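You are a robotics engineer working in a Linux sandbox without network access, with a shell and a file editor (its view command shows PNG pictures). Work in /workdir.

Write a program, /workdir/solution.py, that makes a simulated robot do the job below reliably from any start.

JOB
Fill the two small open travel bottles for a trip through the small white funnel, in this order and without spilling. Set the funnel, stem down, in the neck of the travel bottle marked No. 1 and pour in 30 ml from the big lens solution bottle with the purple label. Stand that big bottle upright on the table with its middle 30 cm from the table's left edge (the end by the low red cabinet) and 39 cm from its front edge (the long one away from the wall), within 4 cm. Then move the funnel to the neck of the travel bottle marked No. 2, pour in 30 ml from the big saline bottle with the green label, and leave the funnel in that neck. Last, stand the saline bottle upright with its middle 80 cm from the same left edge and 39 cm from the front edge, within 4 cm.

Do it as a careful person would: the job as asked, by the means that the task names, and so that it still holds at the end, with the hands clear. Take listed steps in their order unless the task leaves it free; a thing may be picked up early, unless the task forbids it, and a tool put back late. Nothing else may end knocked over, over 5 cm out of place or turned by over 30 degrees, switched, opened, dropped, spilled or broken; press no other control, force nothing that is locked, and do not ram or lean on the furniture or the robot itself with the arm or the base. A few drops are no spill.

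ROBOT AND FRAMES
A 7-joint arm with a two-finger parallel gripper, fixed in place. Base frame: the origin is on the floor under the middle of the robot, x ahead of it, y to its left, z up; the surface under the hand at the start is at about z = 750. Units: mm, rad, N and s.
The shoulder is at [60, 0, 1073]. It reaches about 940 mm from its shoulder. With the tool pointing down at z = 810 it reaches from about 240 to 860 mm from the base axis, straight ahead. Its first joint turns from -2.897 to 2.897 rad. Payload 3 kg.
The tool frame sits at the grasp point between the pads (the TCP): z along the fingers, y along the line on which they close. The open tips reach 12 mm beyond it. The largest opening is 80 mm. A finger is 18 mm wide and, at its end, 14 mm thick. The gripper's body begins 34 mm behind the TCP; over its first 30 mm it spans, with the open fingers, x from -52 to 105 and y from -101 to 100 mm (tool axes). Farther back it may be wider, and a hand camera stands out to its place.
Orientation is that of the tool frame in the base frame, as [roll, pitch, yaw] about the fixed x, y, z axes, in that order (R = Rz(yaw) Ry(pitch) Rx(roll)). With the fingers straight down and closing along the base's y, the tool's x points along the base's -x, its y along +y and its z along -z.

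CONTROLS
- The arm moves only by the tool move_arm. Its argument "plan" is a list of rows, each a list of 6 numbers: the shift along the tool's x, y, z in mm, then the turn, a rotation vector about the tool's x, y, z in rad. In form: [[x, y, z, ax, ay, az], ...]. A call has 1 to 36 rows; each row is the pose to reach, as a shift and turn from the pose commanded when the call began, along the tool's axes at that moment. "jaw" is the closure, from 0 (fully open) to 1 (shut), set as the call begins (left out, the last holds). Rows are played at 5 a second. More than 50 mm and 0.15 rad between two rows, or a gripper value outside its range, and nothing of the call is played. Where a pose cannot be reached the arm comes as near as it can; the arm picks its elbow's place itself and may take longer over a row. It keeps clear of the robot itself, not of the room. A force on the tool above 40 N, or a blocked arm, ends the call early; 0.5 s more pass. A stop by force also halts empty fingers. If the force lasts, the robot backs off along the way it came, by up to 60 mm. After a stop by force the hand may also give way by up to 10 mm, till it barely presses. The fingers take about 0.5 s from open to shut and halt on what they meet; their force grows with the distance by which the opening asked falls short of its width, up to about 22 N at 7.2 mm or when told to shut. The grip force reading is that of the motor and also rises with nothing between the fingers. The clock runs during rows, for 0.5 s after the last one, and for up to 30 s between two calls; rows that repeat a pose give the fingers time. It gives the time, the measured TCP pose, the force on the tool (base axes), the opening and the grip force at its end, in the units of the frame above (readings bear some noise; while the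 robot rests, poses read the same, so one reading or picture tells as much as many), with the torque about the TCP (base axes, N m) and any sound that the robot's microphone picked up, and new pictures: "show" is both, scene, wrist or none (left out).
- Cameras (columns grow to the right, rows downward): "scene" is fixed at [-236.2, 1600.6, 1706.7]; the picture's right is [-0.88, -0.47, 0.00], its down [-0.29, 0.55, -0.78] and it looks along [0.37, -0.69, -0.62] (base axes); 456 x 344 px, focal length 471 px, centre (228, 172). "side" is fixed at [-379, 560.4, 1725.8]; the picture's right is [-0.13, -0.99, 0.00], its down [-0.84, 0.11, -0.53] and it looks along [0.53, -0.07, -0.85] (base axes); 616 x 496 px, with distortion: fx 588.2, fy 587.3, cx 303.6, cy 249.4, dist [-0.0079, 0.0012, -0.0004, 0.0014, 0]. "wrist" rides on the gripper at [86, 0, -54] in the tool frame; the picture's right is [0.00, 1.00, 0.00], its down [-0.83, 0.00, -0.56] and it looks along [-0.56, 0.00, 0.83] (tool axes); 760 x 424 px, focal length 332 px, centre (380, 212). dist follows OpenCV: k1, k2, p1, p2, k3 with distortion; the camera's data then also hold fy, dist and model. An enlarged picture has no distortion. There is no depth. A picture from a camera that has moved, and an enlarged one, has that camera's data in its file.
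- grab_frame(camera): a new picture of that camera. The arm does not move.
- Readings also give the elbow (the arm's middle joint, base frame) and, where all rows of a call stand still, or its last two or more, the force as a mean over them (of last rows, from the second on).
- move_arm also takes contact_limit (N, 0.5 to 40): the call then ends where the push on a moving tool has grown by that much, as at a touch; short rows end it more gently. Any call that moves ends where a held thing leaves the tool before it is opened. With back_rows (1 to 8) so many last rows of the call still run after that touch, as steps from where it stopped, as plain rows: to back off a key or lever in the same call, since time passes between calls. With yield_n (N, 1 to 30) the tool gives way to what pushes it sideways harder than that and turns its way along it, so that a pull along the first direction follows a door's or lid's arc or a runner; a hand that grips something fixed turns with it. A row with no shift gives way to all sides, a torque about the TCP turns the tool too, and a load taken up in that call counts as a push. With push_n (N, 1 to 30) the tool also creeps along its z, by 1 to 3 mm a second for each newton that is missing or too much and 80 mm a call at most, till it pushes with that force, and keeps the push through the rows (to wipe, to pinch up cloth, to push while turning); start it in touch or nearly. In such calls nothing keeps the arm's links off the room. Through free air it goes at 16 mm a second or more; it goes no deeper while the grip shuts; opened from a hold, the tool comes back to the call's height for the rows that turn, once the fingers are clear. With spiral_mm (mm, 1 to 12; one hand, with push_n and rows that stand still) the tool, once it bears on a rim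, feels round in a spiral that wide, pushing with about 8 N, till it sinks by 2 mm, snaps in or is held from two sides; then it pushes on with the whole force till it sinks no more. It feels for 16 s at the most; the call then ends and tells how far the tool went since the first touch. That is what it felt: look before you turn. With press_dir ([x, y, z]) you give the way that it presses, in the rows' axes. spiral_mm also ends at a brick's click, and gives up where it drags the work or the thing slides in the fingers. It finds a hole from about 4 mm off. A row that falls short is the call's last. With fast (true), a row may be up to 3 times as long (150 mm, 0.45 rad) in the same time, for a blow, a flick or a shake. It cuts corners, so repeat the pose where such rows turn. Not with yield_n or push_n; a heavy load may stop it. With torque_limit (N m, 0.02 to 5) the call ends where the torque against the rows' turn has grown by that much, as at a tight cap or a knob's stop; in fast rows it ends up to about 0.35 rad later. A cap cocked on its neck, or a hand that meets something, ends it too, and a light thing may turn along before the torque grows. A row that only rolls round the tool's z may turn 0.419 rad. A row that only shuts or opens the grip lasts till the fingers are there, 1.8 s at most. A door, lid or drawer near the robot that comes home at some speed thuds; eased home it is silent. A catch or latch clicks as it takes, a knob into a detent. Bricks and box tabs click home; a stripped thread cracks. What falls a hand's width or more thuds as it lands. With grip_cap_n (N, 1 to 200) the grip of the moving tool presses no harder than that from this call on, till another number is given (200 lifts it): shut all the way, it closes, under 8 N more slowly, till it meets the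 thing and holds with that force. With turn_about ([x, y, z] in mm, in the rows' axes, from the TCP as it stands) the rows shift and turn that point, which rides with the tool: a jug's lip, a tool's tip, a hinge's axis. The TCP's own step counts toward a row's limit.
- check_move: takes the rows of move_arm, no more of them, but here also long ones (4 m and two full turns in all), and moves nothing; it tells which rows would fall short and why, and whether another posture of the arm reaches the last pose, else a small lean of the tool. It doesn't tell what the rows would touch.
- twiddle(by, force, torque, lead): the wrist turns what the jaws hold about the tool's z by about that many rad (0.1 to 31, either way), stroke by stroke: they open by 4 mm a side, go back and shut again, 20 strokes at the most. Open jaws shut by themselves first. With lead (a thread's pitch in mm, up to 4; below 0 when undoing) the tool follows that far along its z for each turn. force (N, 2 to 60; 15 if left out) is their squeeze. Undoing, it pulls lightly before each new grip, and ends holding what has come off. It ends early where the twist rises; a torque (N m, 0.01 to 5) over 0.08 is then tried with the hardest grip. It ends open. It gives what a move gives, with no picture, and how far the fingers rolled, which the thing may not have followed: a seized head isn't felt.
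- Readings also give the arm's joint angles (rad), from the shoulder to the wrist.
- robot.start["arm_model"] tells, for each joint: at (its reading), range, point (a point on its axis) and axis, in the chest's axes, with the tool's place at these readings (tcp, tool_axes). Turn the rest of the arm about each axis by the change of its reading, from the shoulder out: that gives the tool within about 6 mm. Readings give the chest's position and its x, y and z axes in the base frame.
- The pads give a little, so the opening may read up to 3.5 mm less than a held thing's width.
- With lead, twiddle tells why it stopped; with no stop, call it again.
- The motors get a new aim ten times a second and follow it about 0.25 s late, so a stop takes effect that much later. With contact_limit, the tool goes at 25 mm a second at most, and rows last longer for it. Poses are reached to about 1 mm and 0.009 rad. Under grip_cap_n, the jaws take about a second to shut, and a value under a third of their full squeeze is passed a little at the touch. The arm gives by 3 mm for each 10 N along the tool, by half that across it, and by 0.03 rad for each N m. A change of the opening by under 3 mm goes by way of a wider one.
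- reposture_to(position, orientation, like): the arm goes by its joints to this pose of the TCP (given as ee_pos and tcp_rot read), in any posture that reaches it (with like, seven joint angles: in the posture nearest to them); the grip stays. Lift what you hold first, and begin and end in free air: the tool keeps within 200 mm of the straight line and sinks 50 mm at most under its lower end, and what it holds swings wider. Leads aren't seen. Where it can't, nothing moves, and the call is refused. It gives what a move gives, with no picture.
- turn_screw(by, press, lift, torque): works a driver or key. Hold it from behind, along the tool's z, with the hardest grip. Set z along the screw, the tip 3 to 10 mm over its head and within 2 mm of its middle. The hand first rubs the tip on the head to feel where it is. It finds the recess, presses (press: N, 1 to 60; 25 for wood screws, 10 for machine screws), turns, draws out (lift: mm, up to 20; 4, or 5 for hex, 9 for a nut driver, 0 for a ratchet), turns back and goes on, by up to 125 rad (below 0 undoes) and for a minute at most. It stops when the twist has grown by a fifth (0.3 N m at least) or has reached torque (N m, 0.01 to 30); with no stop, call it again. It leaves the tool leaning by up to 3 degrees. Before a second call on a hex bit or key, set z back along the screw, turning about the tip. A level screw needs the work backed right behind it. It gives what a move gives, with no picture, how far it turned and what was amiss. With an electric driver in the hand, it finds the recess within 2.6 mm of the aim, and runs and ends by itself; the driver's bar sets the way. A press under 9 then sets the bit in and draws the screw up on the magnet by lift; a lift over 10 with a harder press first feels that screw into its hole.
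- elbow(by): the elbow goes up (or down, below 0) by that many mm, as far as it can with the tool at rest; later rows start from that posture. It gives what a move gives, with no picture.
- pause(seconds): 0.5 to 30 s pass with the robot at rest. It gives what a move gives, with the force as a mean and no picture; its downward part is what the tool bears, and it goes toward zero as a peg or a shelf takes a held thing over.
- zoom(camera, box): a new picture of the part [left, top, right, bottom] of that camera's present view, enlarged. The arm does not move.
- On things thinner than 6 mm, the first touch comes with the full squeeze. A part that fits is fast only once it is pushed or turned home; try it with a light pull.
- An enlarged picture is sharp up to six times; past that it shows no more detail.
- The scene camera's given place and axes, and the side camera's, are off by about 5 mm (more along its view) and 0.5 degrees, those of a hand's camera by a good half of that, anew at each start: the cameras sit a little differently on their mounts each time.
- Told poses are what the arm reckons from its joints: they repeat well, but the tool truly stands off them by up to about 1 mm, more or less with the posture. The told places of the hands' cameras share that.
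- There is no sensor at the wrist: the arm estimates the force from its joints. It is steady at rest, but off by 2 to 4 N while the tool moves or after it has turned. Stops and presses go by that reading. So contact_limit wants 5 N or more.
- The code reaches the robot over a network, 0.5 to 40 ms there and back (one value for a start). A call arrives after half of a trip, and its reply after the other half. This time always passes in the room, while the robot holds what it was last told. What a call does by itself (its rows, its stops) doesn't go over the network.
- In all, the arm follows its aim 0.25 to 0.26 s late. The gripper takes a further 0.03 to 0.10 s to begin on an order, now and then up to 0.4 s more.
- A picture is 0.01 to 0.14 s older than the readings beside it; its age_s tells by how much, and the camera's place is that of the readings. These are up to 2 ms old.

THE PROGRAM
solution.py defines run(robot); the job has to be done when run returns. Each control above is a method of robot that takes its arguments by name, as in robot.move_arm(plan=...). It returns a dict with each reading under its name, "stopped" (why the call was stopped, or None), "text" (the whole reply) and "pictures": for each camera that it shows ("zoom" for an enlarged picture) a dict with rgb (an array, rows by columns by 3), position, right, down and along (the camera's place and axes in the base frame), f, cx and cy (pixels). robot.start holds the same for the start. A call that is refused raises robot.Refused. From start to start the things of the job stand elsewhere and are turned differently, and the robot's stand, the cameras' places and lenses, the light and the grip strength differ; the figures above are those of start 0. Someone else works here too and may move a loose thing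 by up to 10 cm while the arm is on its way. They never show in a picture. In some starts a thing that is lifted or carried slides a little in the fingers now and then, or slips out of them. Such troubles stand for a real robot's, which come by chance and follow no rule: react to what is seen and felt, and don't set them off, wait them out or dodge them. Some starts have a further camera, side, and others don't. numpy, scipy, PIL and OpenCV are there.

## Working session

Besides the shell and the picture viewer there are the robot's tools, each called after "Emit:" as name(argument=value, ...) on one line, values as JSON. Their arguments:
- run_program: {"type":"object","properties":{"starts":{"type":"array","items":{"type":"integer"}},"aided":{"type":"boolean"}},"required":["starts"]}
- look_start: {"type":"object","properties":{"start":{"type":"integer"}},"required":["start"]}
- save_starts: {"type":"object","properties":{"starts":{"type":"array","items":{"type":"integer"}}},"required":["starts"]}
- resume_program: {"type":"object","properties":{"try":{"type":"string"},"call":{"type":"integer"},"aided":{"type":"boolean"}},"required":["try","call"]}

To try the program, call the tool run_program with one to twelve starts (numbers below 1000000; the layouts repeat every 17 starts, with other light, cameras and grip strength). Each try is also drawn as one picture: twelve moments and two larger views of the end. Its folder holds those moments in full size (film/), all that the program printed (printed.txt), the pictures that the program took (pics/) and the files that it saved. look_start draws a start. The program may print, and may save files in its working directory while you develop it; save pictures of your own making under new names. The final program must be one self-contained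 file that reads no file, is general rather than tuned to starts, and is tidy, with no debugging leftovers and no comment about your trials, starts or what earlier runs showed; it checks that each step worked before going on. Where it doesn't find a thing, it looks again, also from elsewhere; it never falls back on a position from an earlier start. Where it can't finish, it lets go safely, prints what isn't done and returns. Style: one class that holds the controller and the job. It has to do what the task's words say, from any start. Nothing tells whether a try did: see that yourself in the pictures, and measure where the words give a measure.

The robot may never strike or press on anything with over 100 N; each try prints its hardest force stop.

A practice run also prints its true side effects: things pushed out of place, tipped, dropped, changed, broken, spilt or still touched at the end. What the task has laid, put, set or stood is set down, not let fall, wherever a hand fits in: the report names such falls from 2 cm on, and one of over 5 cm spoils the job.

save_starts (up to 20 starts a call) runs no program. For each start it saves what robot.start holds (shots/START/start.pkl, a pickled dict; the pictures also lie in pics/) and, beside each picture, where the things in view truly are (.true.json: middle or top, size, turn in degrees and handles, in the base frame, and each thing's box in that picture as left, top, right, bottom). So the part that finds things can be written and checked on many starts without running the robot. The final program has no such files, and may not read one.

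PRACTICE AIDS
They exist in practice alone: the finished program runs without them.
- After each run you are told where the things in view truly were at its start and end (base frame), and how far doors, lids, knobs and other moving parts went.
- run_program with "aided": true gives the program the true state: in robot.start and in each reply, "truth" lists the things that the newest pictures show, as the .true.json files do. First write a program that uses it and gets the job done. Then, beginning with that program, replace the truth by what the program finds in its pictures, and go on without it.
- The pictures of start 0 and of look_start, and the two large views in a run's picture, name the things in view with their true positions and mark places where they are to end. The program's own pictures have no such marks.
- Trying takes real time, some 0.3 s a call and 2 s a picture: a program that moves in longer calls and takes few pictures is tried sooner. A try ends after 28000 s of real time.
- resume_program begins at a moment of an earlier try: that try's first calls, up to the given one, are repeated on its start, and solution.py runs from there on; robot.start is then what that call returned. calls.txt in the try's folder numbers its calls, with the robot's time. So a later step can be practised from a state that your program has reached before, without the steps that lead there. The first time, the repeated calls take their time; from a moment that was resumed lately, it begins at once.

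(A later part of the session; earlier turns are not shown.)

View /tmp/scene0.png

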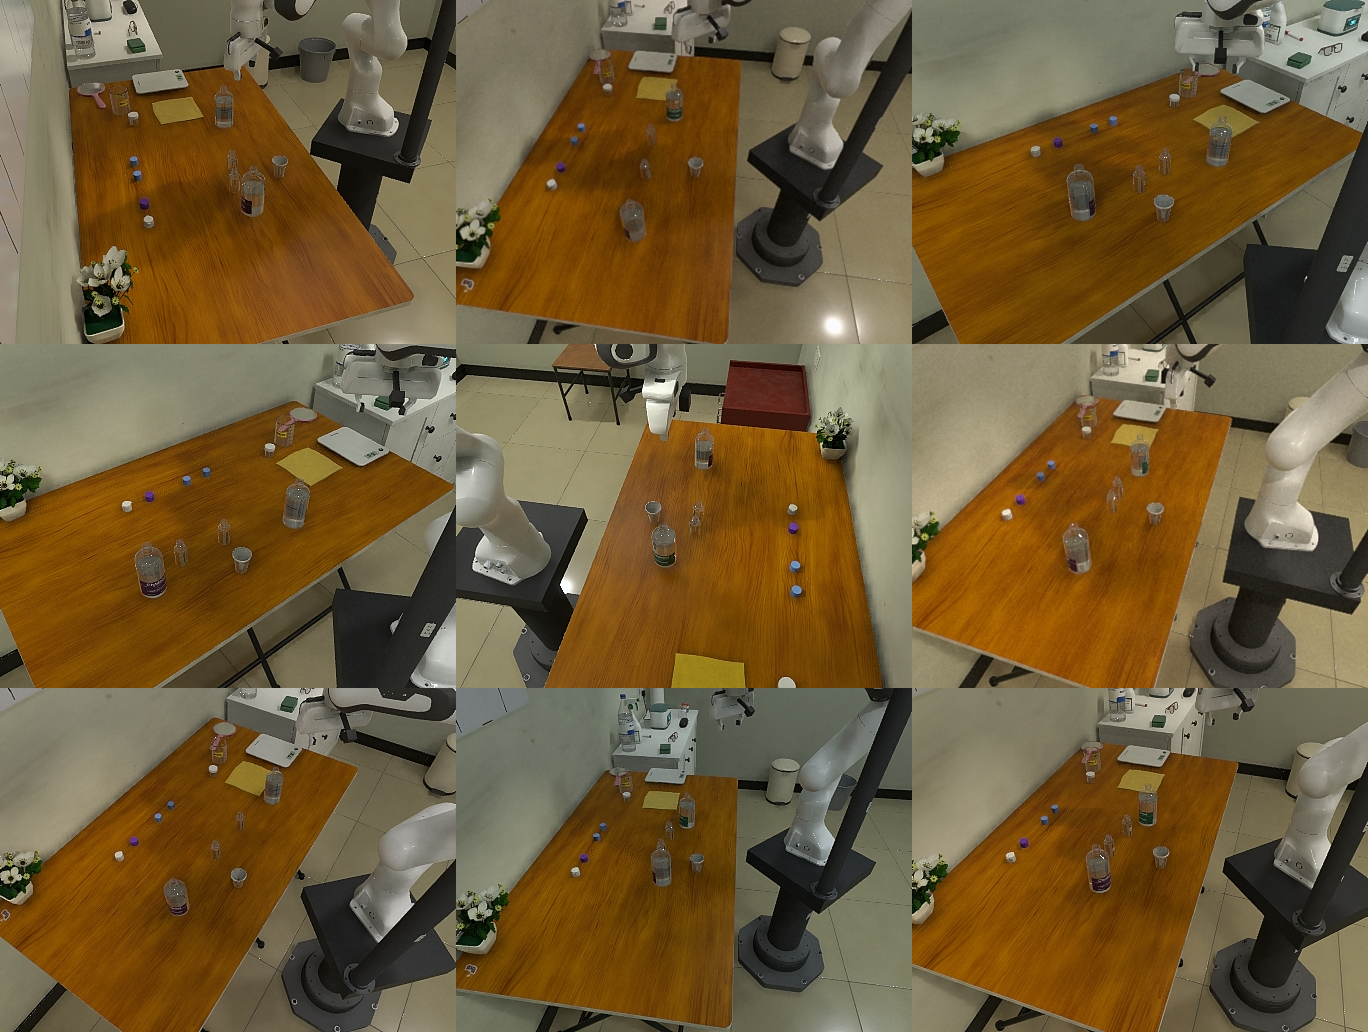

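View /tmp/scene1.png

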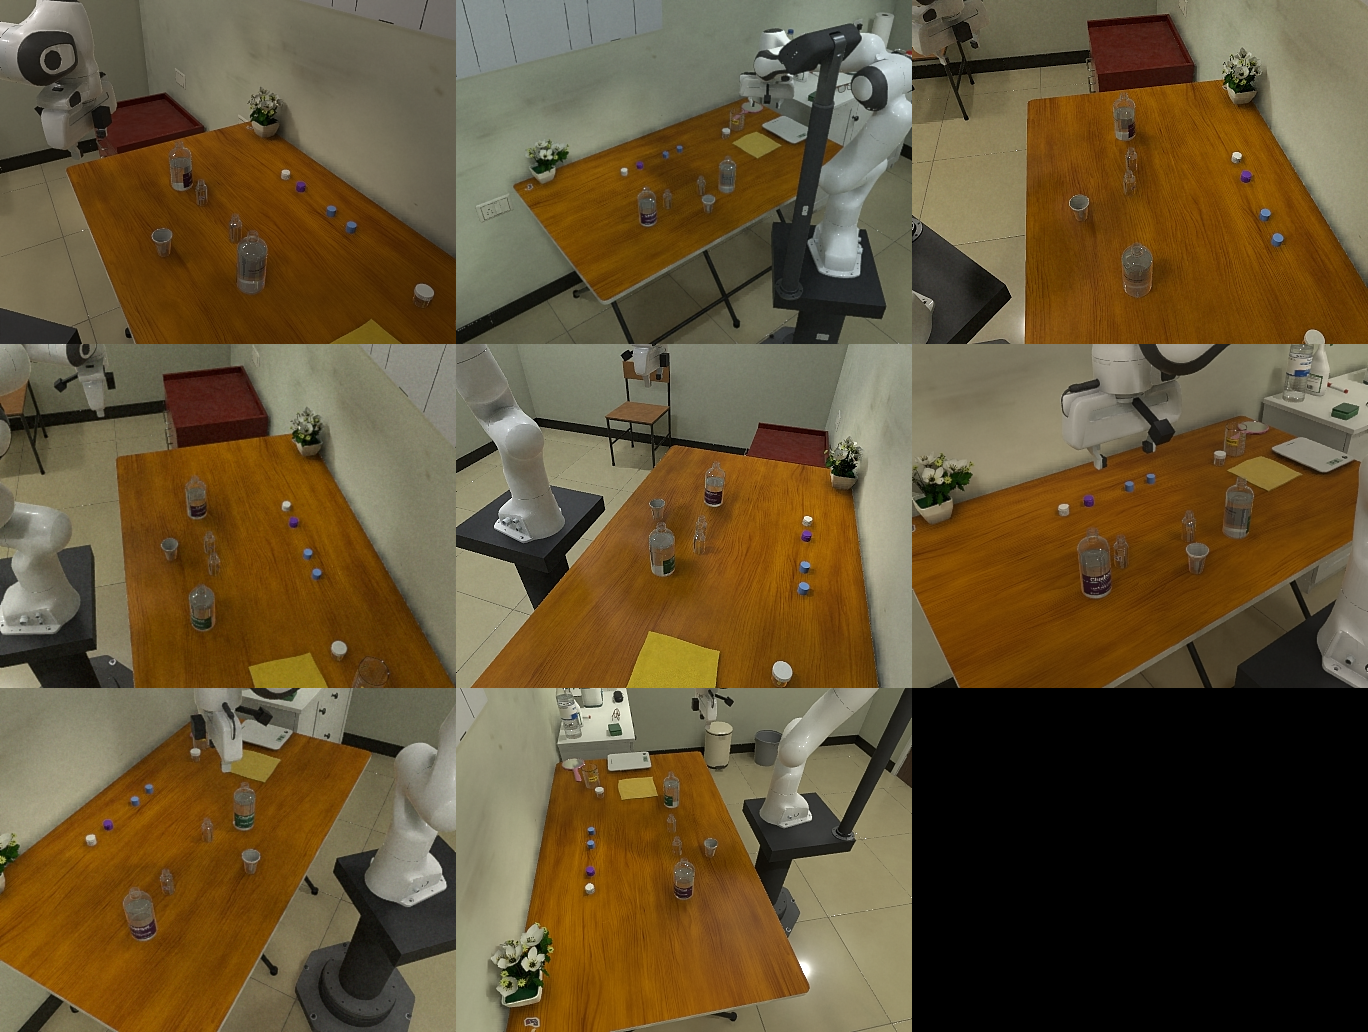

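View /tmp/wrist0.png

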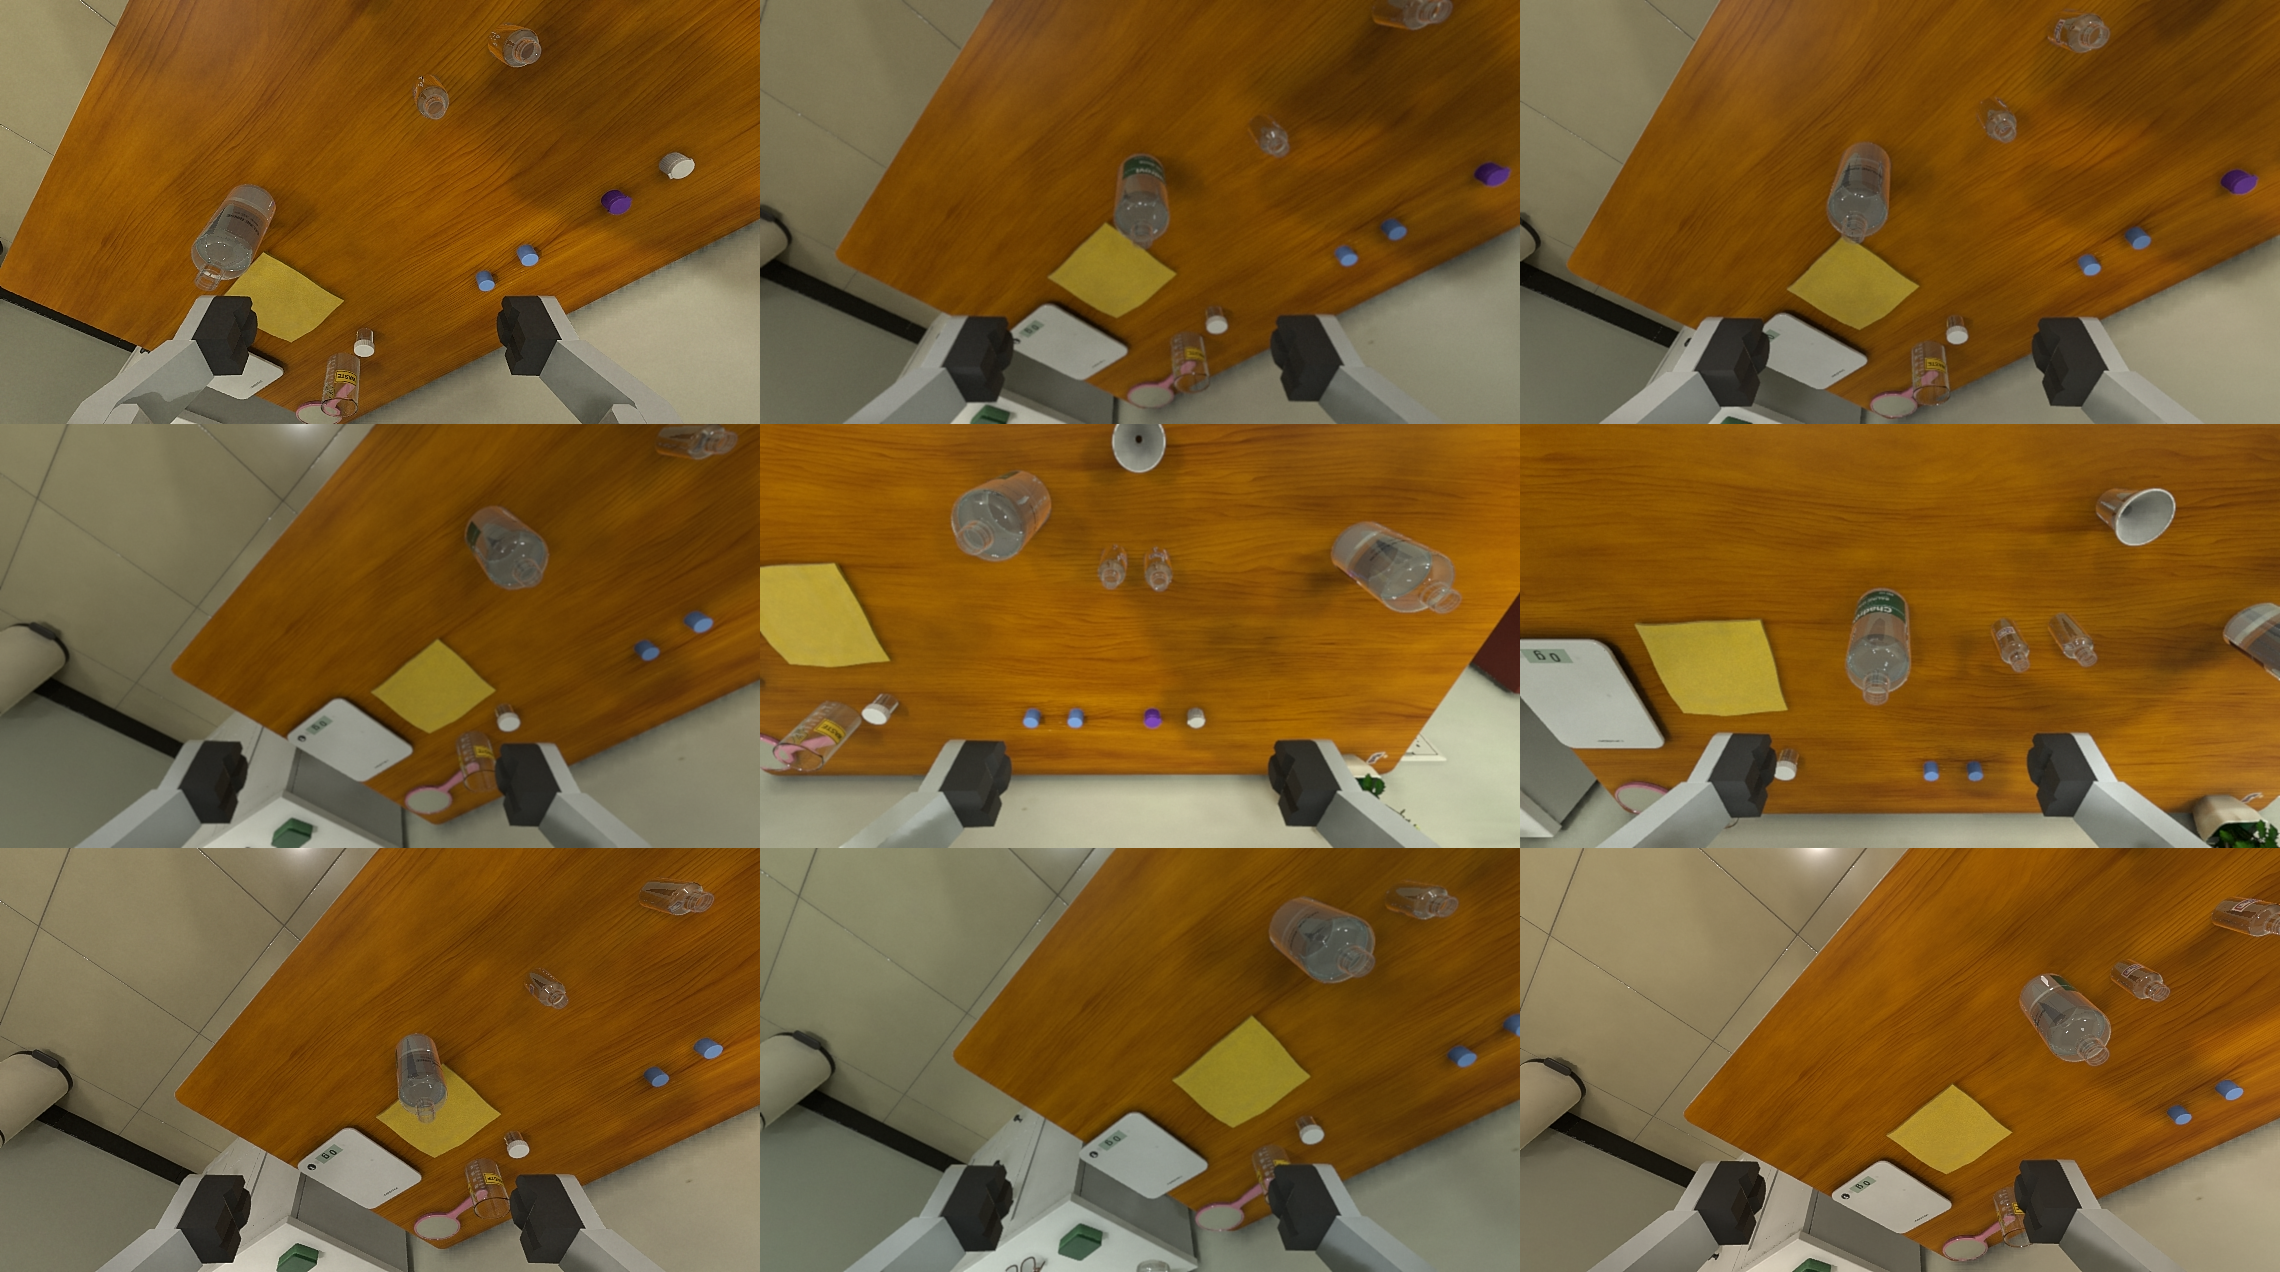

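```bash
cd /workdir; mkdir -p dev; cat > dev/lay.py <<'E'
import pickle, json, numpy as np
def things(s):
    out={}
    L=[]
    for c in ['scene','side','wrist']:
        try: t=json.load(open(f'/workdir/shots/{s}/pics/000_{c}.true.json'))
        except: continue
        for th in t['things']:
            k=(th['name'],tuple(th.get('centre',th.get('top'))))
            out.setdefault(k,th)
    return list(out.values())
def frame(T):
    tb=[t for t in T if t['name']=='table'][0]
    a=np.radians(tb['yaw']); U=np.array([np.cos(a),np.sin(a)]); V=np.array([-U[1],U[0]])
    O=np.array(tb['top'][:2])-470*U-450*V
    return O,U,V
if __name__=='__main__':
  for s in range(17):
    T=things(s); O,U,V=frame(T)
    f=lambda p: tuple(int(round(x)) for x in ((np.array(p[:2])-O)@U,(np.array(p[:2])-O)@V))
    print(s,'yaw',round(np.degrees(np.arctan2(U[1],U[0]))),'base',f([0,0]),'sh',f([60,0]),end=' | ')
    for th in sorted(T,key=lambda a:a['name']):
        if th['name'] in('table','dosing cup'):continue
        print(th['name'][:3],f(th['centre']),int(th.get('yaw',0)),'r%d'%np.hypot(th['centre'][0]-60,th['centre'][1]),end=' ')
    g1=O+300*U+390*V; g2=O+800*U+390*V
    print('goals r',int(np.hypot(g1[0]-60,g1[1])),int(np.hypot(g2[0]-60,g2[1])))
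E
python3 dev/lay.py
```

```text
0 yaw -45 base (750, -315) sh (792, -273) | len (420, 281) 118 r667 sal (897, 227) 48 r510 sma (550, 145) -45 r483 tra (523, 304) 99 r636 tra (615, 284) 16 r584 goals r 825 662
1 yaw -45 base (750, -315) sh (792, -273) | len (283, 299) 132 r766 sal (859, 269) -127 r545 sma (550, 145) -45 r483 tra (516, 316) -79 r650 tra (694, 332) 115 r612 goals r 825 662
2 yaw -45 base (701, -315) sh (743, -273) | len (396, 291) 39 r661 sal (848, 234) 83 r516 sma (551, 145) -45 r459 tra (573, 276) 5 r574 tra (683, 294) 155 r569 goals r 797 665
3 yaw -45 base (750, -315) sh (792, -273) | len (330, 229) -45 r682 sal (795, 199) 54 r471 sma (550, 145) -45 r483 tra (436, 262) 19 r642 tra (577, 258) 169 r573 goals r 825 662
4 yaw -90 base (750, -265) sh (750, -205) | len (261, 268) 121 r680 sal (691, 210) -17 r419 sma (550, 145) -90 r403 tra (526, 285) -90 r538 tra (583, 282) -165 r514 goals r 746 597
5 yaw -90 base (650, -265) sh (650, -205) | len (308, 298) 113 r608 sal (800, 277) -64 r504 sma (550, 145) -90 r364 tra (563, 297) 84 r509 tra (638, 305) -59 r510 goals r 690 613
6 yaw -45 base (701, -315) sh (743, -273) | len (374, 262) -126 r649 sal (977, 240) 64 r563 sma (551, 145) -45 r459 tra (611, 275) 123 r562 tra (774, 272) 30 r545 goals r 797 665
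7 yaw -45 base (750, -315) sh (792, -273) | len (476, 262) 114 r621 sal (846, 222) 155 r497 sma (550, 145) -45 r483 tra (618, 292) -3 r591 tra (737, 282) 90 r557 goals r 825 662
8 yaw -45 base (701, -315) sh (743, -273) | len (404, 294) -67 r659 sal (769, 260) -168 r533 sma (551, 145) -45 r459 tra (551, 323) -59 r625 tra (674, 306) -50 r582 goals r 797 665
9 yaw -45 base (700, -365) sh (742, -323) | len (295, 308) 113 r773 sal (745, 284) -139 r606 sma (550, 145) -45 r506 tra (406, 323) 33 r727 tra (594, 329) -142 r668 goals r 838 715
10 yaw -45 base (750, -315) sh (792, -273) | len (330, 236) -45 r687 sal (703, 209) 99 r489 sma (550, 145) -45 r483 tra (440, 262) 59 r640 tra (600, 252) 78 r558 goals r 825 662
11 yaw -45 base (750, -315) sh (792, -273) | len (244, 310) 139 r800 sal (772, 256) -161 r528 sma (550, 145) -45 r483 tra (399, 305) -95 r699 tra (486, 284) 97 r635 goals r 825 662
12 yaw -90 base (650, -265) sh (650, -205) | len (374, 257) 37 r538 sal (799, 201) -51 r432 sma (550, 145) -90 r364 tra (549, 267) 18 r482 tra (635, 264) 61 r469 goals r 690 613
13 yaw -90 base (700, -265) sh (700, -205) | len (398, 298) -17 r586 sal (761, 246) 108 r455 sma (550, 145) -90 r380 tra (598, 309) 136 r524 tra (660, 321) -90 r527 goals r 716 603
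14 yaw -90 base (650, -265) sh (650, -205) | len (330, 226) -90 r536 sal (735, 201) -5 r414 sma (550, 145) -90 r364 tra (423, 265) -160 r521 tra (618, 252) 32 r458 goals r 690 613
15 yaw -135 base (751, -265) sh (708, -222) | len (235, 288) 158 r696 sal (722, 254) -176 r476 sma (551, 145) -135 r399 tra (374, 309) 150 r627 tra (606, 321) 69 r552 goals r 736 619
16 yaw -90 base (750, -265) sh (750, -205) | len (389, 276) 140 r601 mic (1042, 378) 0 r652 sal (893, 236) 95 r463 sma (550, 145) -90 r403 tra (578, 266) -103 r501 tra (712, 266) -83 r472 goals r 746 597
```

Emit:
look_start(start=4)

```text
time_s: 0.0
ee_pos: [470.7, 200.4, 1129.0]
tcp_rot: [-3.141, 0.0, 3.141]
force: [0.0, 0.0, 0.0]
torque: [0.0, 0.0, 0.0]
finger_gap: 80.0
grasp_force: 0.0
joint angles: [0.436, -0.312, 0.017, 2.255, 0.005, 1.199, 0.45]
elbow: [43.0, -7.0, 1398.9]
chest position: [-0.0, -0.0, 1072.9]
chest axes: [[1.0, -0.0002, 0.0], [0.0002, 1.0, 0.0], [0.0, 0.0, 1.0]]
pictures: runs/002_start4/pics/000_scene.png, runs/002_start4/pics/000_wrist.png, runs/002_start4/pics/000_side.png
```

View /workdir/runs/002_start4/pics/000_wrist.png

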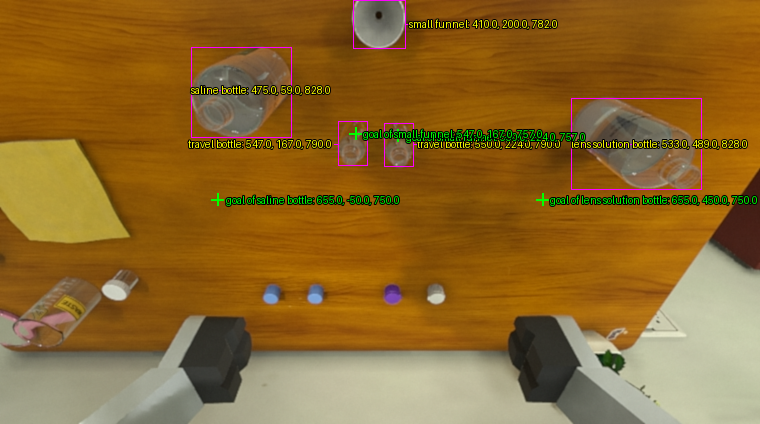

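```bash
cd /workdir; ls -R runs; python3 - <<'E'
from PIL import Image
import json
tiles=[]
for s,n in [(5,'travel bottle'),(8,'travel bottle'),(4,'travel bottle'),(5,'saline bottle'),(5,'small funnel'),(4,'lens solution bottle')]:
    t=json.load(open(f'shots/{s}/pics/000_wrist.true.json'))
    im=Image.open(f'shots/{s}/pics/000_wrist.png')
    for th in t['things']:
        if th['name']==n and 'box' in th:
            b=th['box']; c=((b[0]+b[2])/2,(b[1]+b[3])/2); r=max(b[2]-b[0],b[3]-b[1])/2+8
            tiles.append(im.crop((int(c[0]-r),int(c[1]-r),int(c[0]+r),int(c[1]+r))).resize((400,400),Image.BICUBIC))
M=Image.new('RGB',(400*3,400*3))
for i,im in enumerate(tiles[:9]): M.paste(im,((i%3)*400,(i//3)*400))
M.save('/tmp/t.png')
E
```

```text
runs:
002_start4

runs/002_start4:
pics

runs/002_start4/pics:
000_scene.json
000_scene.png
000_side.json
000_side.png
000_wrist.json
000_wrist.png
```

View /tmp/t.png

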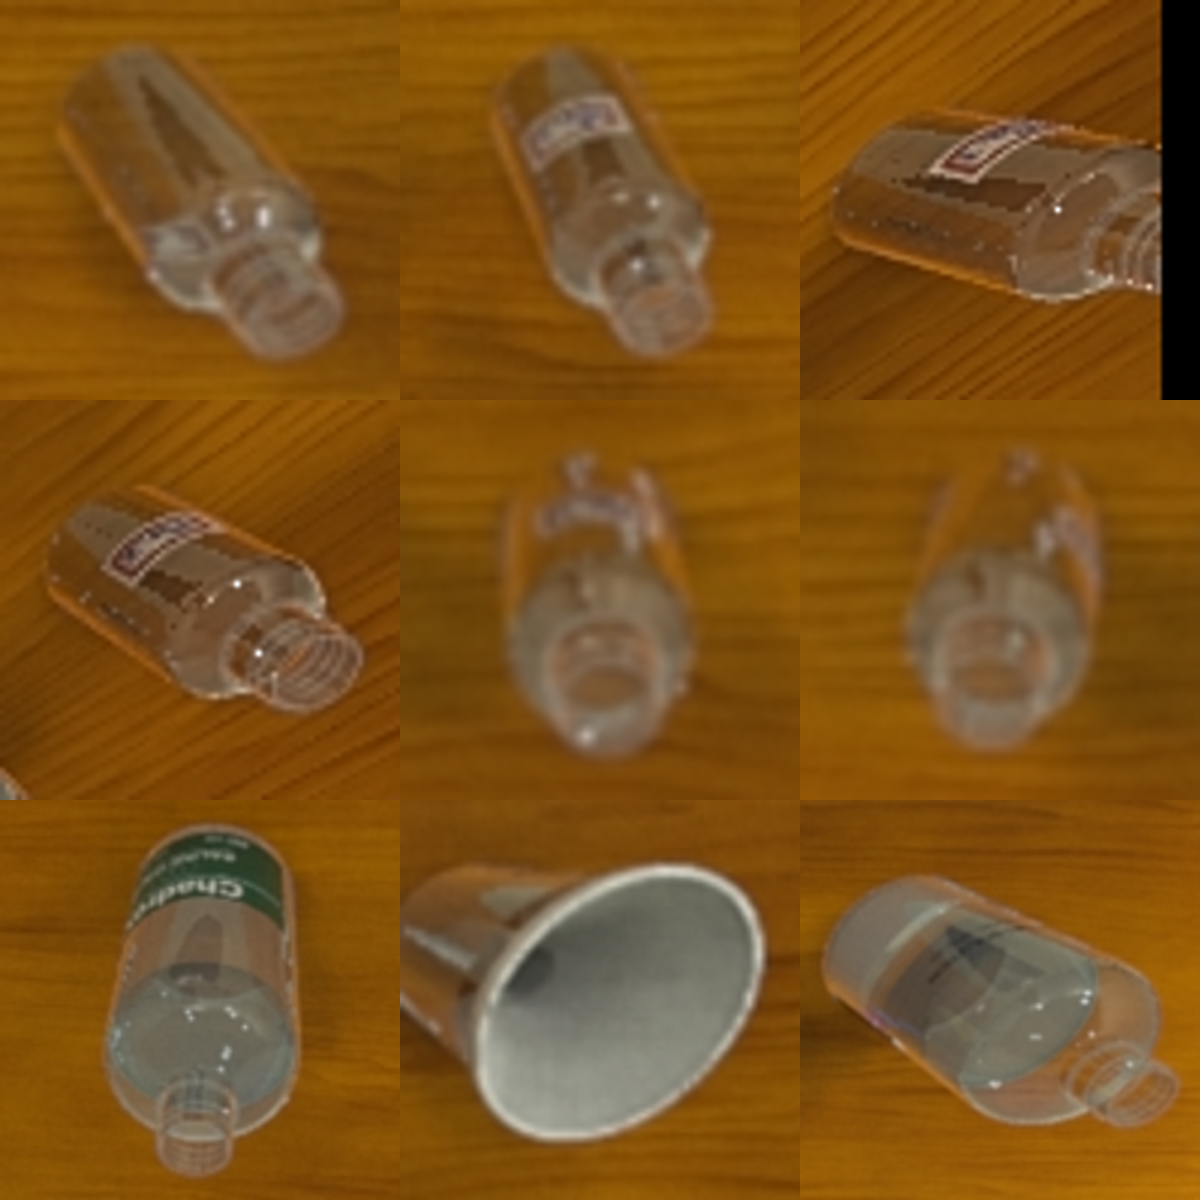

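```bash
cd /workdir; cat > dev/base.py <<'E'
import numpy as np, json, pickle, time
from scipy.spatial.transform import Rotation as Rot
class B:
    def __init__(s, robot):
        s.r=robot; s.last=robot.start; s.sync()
    def sync(s):
        s.p=np.array(s.last['ee_pos'],float); s.R=Rot.from_euler('xyz',s.last['tcp_rot']).as_matrix()
    def go(s,p,R=None,step=40,ast=0.13,hold=0,**kw):
        R=s.R if R is None else R
        p=np.array(p,float)
        rv=Rot.from_matrix(s.R.T@R).as_rotvec()
        n=int(max(1,np.ceil(np.linalg.norm(p-s.p)/step),np.ceil(np.linalg.norm(rv)/ast)))
        poses=[(s.p+(p-s.p)*i/n, s.R@Rot.from_rotvec(rv*i/n).as_matrix()) for i in range(1,n+1)]+[(p,R)]*hold
        return s.path(poses,**kw)
    def path(s,poses,**kw):
        for k in range(0,len(poses),36):
            ch=poses[k:k+36]
            plan=[list(map(float,np.r_[s.R.T@(a-s.p),Rot.from_matrix(s.R.T@b).as_rotvec()])) for a,b in ch]
            s.last=s.r.move_arm(plan=plan,**kw)
            s.p,s.R=ch[-1]
            e=np.linalg.norm(s.p-s.last['ee_pos'])
            ea=np.linalg.norm(Rot.from_matrix(s.R.T@Rot.from_euler('xyz',s.last['tcp_rot']).as_matrix()).as_rotvec())
            print('t',s.last['time_s'],'p',s.last['ee_pos'],'err %.1f %.3f'%(e,ea),'F',s.last['force'],'gap',s.last['finger_gap'],'q',s.last['joint angles'],s.last['stopped'])
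            if s.last['stopped'] or e>8: print(s.last['text']); s.sync(); break
        return s.last
    def look_R(s,az,el):
        # tool orientation for the camera to look along azimuth az, el below the horizon, picture upright
        ph=el-np.radians(34.2)
        h=np.array([np.cos(az),np.sin(az),0]); up=np.array([0,0,1.])
        z=h*np.cos(ph)-up*np.sin(ph); x=h*np.sin(ph)+up*np.cos(ph)
        return np.c_[x,np.cross(z,x),z]
    def zoom_at(s,cam,pic,P,half):
        d=np.array(P)-pic['position']; z=d@pic['along']
        u=pic['cx']+pic['f']*(d@pic['right'])/z; v=pic['cy']+pic['f']*(d@pic['down'])/z
        r=half*pic['f']/z; H,W=pic['rgb'].shape[:2]
        box=[int(max(0,u-r)),int(max(0,v-r)),int(min(W,u+r)),int(min(H,v+r))]
        out=s.r.zoom(camera=cam,box=box)
        z=out['pictures']['zoom']; print('zoom',cam,box,z['rgb'].shape,z['f'],z['cx'],z['cy'],out.get('time_s'))
        return z
def truth(rep):
    t=rep['truth']
    return t
E
cat > dev/x1.py <<'E'
def run(robot):
    b=B(robot)
    print(json.dumps(robot.start['truth'])[:3000])
    print([k for k in dir(robot) if not k.startswith('_')])
    # start 4
    tb=[np.array([550,224,790.]),np.array([547,167,790.])]
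    for cam in ['scene','side']:
        b.zoom_at(cam,robot.start['pictures'][cam],(tb[0]+tb[1])/2,80)
    def view(P,az,el,dist,flip):
        # camera upside down as at the start: tool z points down and back
        a=np.array([np.cos(az)*np.cos(el),np.sin(az)*np.cos(el),-np.sin(el)])
        h=np.array([np.cos(az),np.sin(az),0]); up=np.array([0,0,1.])
        ph=el+np.radians(34.2)
        z=h*np.cos(ph)-up*np.sin(ph); x=-(h*np.sin(ph)+up*np.cos(ph))
        R=np.c_[x,np.cross(z,x),z]
        c=np.array(P)-a*dist
        return c-R@np.array([86,0,-54.]),R
    p,R=view((tb[0]+tb[1])/2,0,np.radians(50),250,True)
    r=b.go(p,R,show='wrist'); print(r['text']); print(json.dumps(r['truth'])[:1500])
    for t in tb: b.zoom_at('wrist',r['pictures']['wrist'],t,55)
    b.zoom_at('wrist',r['pictures']['wrist'],[410,200,790],45)
    p,R=view([533,489,828],np.radians(60),np.radians(45),280,True)
    b.go(b.p+[0,0,80])
    r=b.go(p,R,show='wrist')
    b.zoom_at('wrist',r['pictures']['wrist'],[533,489,828],100)
    r=robot.check_move(plan=[[0,0,-50,0,0,0],[0,0,-50,0,1.5,0],[0,0,-1500,0,0,0]]); print(r)
    r=robot.pause(seconds=2); print(r['text'])
E
cat dev/base.py dev/x1.py > solution.py
```

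```text
(no output)
```

Emit:
run_program(starts=[4], aided=true)

```text
start 4: the program ran to its end; ended at 7 s after 11 calls; force stops 0; side effects: none; picture: runs/003_start4/film.png
truly, at the start (base frame, mm): small funnel middle [410.0, 200.0, 782.0], turned -90.0 degrees; travel bottle middle [550.0, 224.0, 790.0], turned -90.0 degrees; lens solution bottle middle [533.0, 489.0, 828.0], turned 121.0 degrees; table top [715.0, 280.0, 750.0], turned -90.0 degrees; travel bottle middle [547.0, 167.0, 790.0], turned -165.0 degrees; saline bottle middle [475.0, 59.0, 828.0], turned -17.0 degrees
truly, at the end (base frame, mm): small funnel middle [410.0, 200.0, 782.0], turned -90.0 degrees; travel bottle middle [550.0, 224.0, 790.0], turned -90.0 degrees; lens solution bottle middle [533.0, 489.0, 828.0], turned 121.0 degrees; table top [715.0, 280.0, 750.0], turned -90.0 degrees; travel bottle middle [547.0, 167.0, 790.0], turned -165.0 degrees; saline bottle middle [475.0, 59.0, 828.0], turned -17.0 degrees; saline bottle flip lid middle [850.0, 303.0, 771.0], turned to -0.0 degrees (shut 0.0, open 150.0); saline bottle cap middle [850.0, 304.0, 759.0], turned -90.0 degrees
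truly, parts that move: lens solution bottle flip lid turns from 0 (shut) to 150 (open) degrees: -0 at the start, -0 to -0 on the way, -0 at the end; saline bottle flip lid turns from 0 (shut) to 150 (open) degrees: -0 at the start, -0 to -0 on the way, -0 at the end
size": [26.0, 26.0, 22.0], "yaw": -90.0, "tilt": 0, "foot_top_z": [750.0, 772.0]}, {"name": "s
zoom wrist [345, 140, 490, 285] (424, 760, 3) 969.5 270.3 210.5 None
zoom wrist [270, 137, 416, 283] (424, 760, 3) 962.9 487.5 217.8 None
zoom wrist [297, 0, 482, 86] (424, 760, 3) 1362.1 341.0 870.9 None
t 2.5 p [478.7, 195.4, 1016.5] err 0.2 0.003 F [1.0, 0.2, -0.6] gap 80.0 q [0.403, -0.229, 0.045, 2.501, -0.051, 0.778, 0.482] None
t 4.8 p [480.6, 399.8, 989.5] err 0.9 0.002 F [0.5, -1.8, -2.1] gap 80.0 q [0.581, 0.117, 0.173, 2.201, 0.058, 0.644, -0.342] None
zoom wrist [261, 93, 498, 329] (424, 760, 3) 595.7 380.9 213.8 None
{'stopped': None, 'text': 'would fall short: row 2, 3 (row 2: the arm is stretched; short by 1.0 mm and 0.209 rad; no clear posture reaches the last pose from here)', 'would fall short': 'row 2, 3 (row 2: the arm is stretched; short by 1.0 mm and 0.209 rad; no clear posture reaches the last pose from here)', 'truth': [{'name': 'small funnel', 'centre': [410.0, 200.0, 782.0], 'size': [51.0, 51.0, 56.0], 'yaw': -90.0, 'tilt': 0, 'foot_top_z': [754.0, 810.0]}, {'name': 'travel bottle', 'centre': [550.0, 224.0, 790.0], 'size': [34.0, 34.0, 80.0], 'yaw': -90.0, 'tilt': 0, 'foot_top_z': [750.0, 829.0]}, {'name': 'lens solution bottle', 'centre': [533.0, 489.0, 828.0], 'size': [67.0, 67.0, 157.0], 'yaw': 121.0, 'tilt': 0, 'foot_top_z': [750.0, 907.0]}, {'name': 'table', 'top': [715.0, 280.0, 750.0], 'size': [860.0, 380.0], 'yaw': -90.0}, {'name': 'travel bottle', 'centre': [547.0, 167.0, 790.0],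 'size': [34.0, 34.0, 80.0], 'yaw': -165.0, 'tilt': 0, 'foot_top_z': [750.0, 829.0]}, {'name': 'saline bottle', 'centre': [475.0, 59.0, 828.0], 'size': [67.0, 67.0, 157.0], 'yaw': -17.0, 'tilt': 0, 'foot_top_z': [750.0, 907.0]}, {'name': 'saline bottle flip lid', 'centre': [850.0, 303.0, 771.0], 'moves': 'turns', 'axis': [-1.0, 0.0, 0.0], 'pivot': [850.0, 318.0, 768.0], 'now': -0.0, 'shut_open': [0.0, 150.0]}, {'name': 'saline bottle cap', 'centre': [850.0, 304.0, 759.0], 'size': [28.0, 28.0, 18.0], 'yaw': -90.0, 'tilt': 0, 'foot_top_z': [750.0, 767.0]}], 'pictures': {}}
time_s: 7.3
ee_pos: [480.6, 399.4, 989.6]
tcp_rot: [3.142, 0.192, -2.096]
force: [0.4, -1.2, -2.4]
mean force: [0.35, -1.35, -2.49]
torque: [0.05, -0.17, -0.01]
finger_gap: 80.0
grasp_force: 0.0
joint angles: [0.579, 0.115, 0.173, 2.204, 0.059, 0.641, -0.342]
elbow: [150.0, 75.8, 1376.9]
chest position: [-0.0, -0.0, 1072.9]
chest axes: [[1.0, 0.0, 0.0], [0.0, 1.0, 0.0], [0.0, 0.0, 1.0]]
```

```bash
cd /workdir; ls -R runs/003_start4; head -c 1500 runs/003_start4/printed.txt; echo; grep -n "move_arm\|zoom " runs/003_start4/printed.txt | cut -c1-400; cat runs/003_start4/calls.txt; cat > dev/mos.py <<'E'
from PIL import Image, ImageDraw
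import sys,os
def mosaic(files,out,cols=2,w=None,label=True):
    ims=[Image.open(f).convert('RGB') if isinstance(f,str) else Image.fromarray(f) for f in files]
    if w: ims=[i.resize((w,int(i.size[1]*w/i.size[0])),Image.LANCZOS) for i in ims]
    W=max(i.size[0] for i in ims);H=max(i.size[1] for i in ims)
    rows=(len(ims)+cols-1)//cols
    M=Image.new('RGB',(W*cols,H*rows)); d=ImageDraw.Draw(M)
    for k,i in enumerate(ims):
        M.paste(i,((k%cols)*W,(k//cols)*H))
        if label and isinstance(files[k],str): d.text(((k%cols)*W+3,(k//cols)*H+3),os.path.basename(files[k]),fill=(0,255,0))
    M.save(out)
if __name__=='__main__':
    mosaic(sys.argv[3:],'/tmp/t.png',int(sys.argv[1]),int(sys.argv[2]) or None)
E
python3 dev/mos.py 2 0 $(ls runs/003_start4/pics/*.png | grep -v 000_)
```

```text
runs/003_start4:
calls.txt
film
film.png
pics
printed.txt
solution.py

runs/003_start4/film:
00_0s.png
01_0s.png
02_0s.png
03_7s.png
04_7s.png
05_7s.png
06_7s.png
07_7s.png
08_7s.png
09_7s.png
10_7s.png
11_7s.png

runs/003_start4/pics:
000_scene.json
000_scene.png
000_side.json
000_side.png
000_wrist.json
000_wrist.png
001_zoom.json
001_zoom.png
002_zoom.json
002_zoom.png
003_wrist.json
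003_wrist.png
004_zoom.json
004_zoom.png
005_zoom.json
005_zoom.png
006_zoom.json
006_zoom.png
008_wrist.json
008_wrist.png
009_zoom.json
009_zoom.png
[{"name": "small funnel", "centre": [410.0, 200.0, 782.0], "size": [51.0, 51.0, 56.0], "yaw": -90.0, "tilt": 0, "foot_top_z": [754.0, 810.0]}, {"name": "travel bottle", "centre": [550.0, 224.0, 790.0], "size": [34.0, 34.0, 80.0], "yaw": -90.0, "tilt": 0, "foot_top_z": [750.0, 829.0]}, {"name": "lens solution bottle", "centre": [533.0, 489.0, 828.0], "size": [67.0, 67.0, 157.0], "yaw": 121.0, "tilt": 0, "foot_top_z": [750.0, 907.0]}, {"name": "table", "top": [715.0, 280.0, 750.0], "size": [860.0, 380.0], "yaw": -90.0}, {"name": "travel bottle", "centre": [547.0, 167.0, 790.0], "size": [34.0, 34.0, 80.0], "yaw": -165.0, "tilt": 0, "foot_top_z": [750.0, 829.0]}, {"name": "saline bottle", "centre": [475.0, 59.0, 828.0], "size": [67.0, 67.0, 157.0], "yaw": -17.0, "tilt": 0, "foot_top_z": [750.0, 907.0]}]
['Refused', 'start']
zoom scene [214, 148, 265, 199] (344, 456, 3) 2364.0 150.4 161.9 None
zoom side [286, 229, 344, 287] (500, 616, 3) 5763.1 209.8 175.6 None
t 1.6 p [478.2, 195.4, 937.4] err 1.1 0.002 F [-0.4, 0.1, 1.1] gap 80.0 q [0.4, -0.072, 0.044, 2.573, -0.08, 0.552, 0.511] None
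time_s: 1.6
ee_pos: [478.2, 195.4, 937.4]
tcp_rot: [-3.14, 0.101, -3.141]
force: [-0.4, 0.1, 1.1]
torque: [0.02, -0.1, -0.07]
finger_gap: 80.0
grasp_force: 0.0
joint angles: [0.4, -0.072, 0.044, 2.573, -0.08, 0.552, 0.511]
elbow: [113.1, 27.0, 1394.0]
joints allow a turn about the tool's z of: [1.571, -4.189]
chest position: [-0.0, -0.0, 1072.9]
chest axes: [[1.0, 0.0, 0.0], [0.0, 1.0, 0.0], [0.0, 
3:zoom scene [214, 148, 265, 199] (344, 456, 3) 2364.0 150.4 161.9 None
4:zoom side [286, 229, 344, 287] (500, 616, 3) 5763.1 209.8 175.6 None
19:zoom wrist [345, 140, 490, 285] (424, 760, 3) 969.5 270.3 210.5 None
20:zoom wrist [270, 137, 416, 283] (424, 760, 3) 962.9 487.5 217.8 None
21:zoom wrist [297, 0, 482, 86] (424, 760, 3) 1362.1 341.0 870.9 None
24:zoom wrist [261, 93, 498, 329] (424, 760, 3) 595.7 380.9 213.8 None
1 0.0 s zoom
2 0.0 s zoom
3 1.6 s move_arm
4 1.6 s zoom
5 1.6 s zoom
6 1.6 s zoom
7 2.5 s move_arm
8 4.8 s move_arm
9 4.8 s zoom
10 4.8 s check_move
11 7.3 s pause
```

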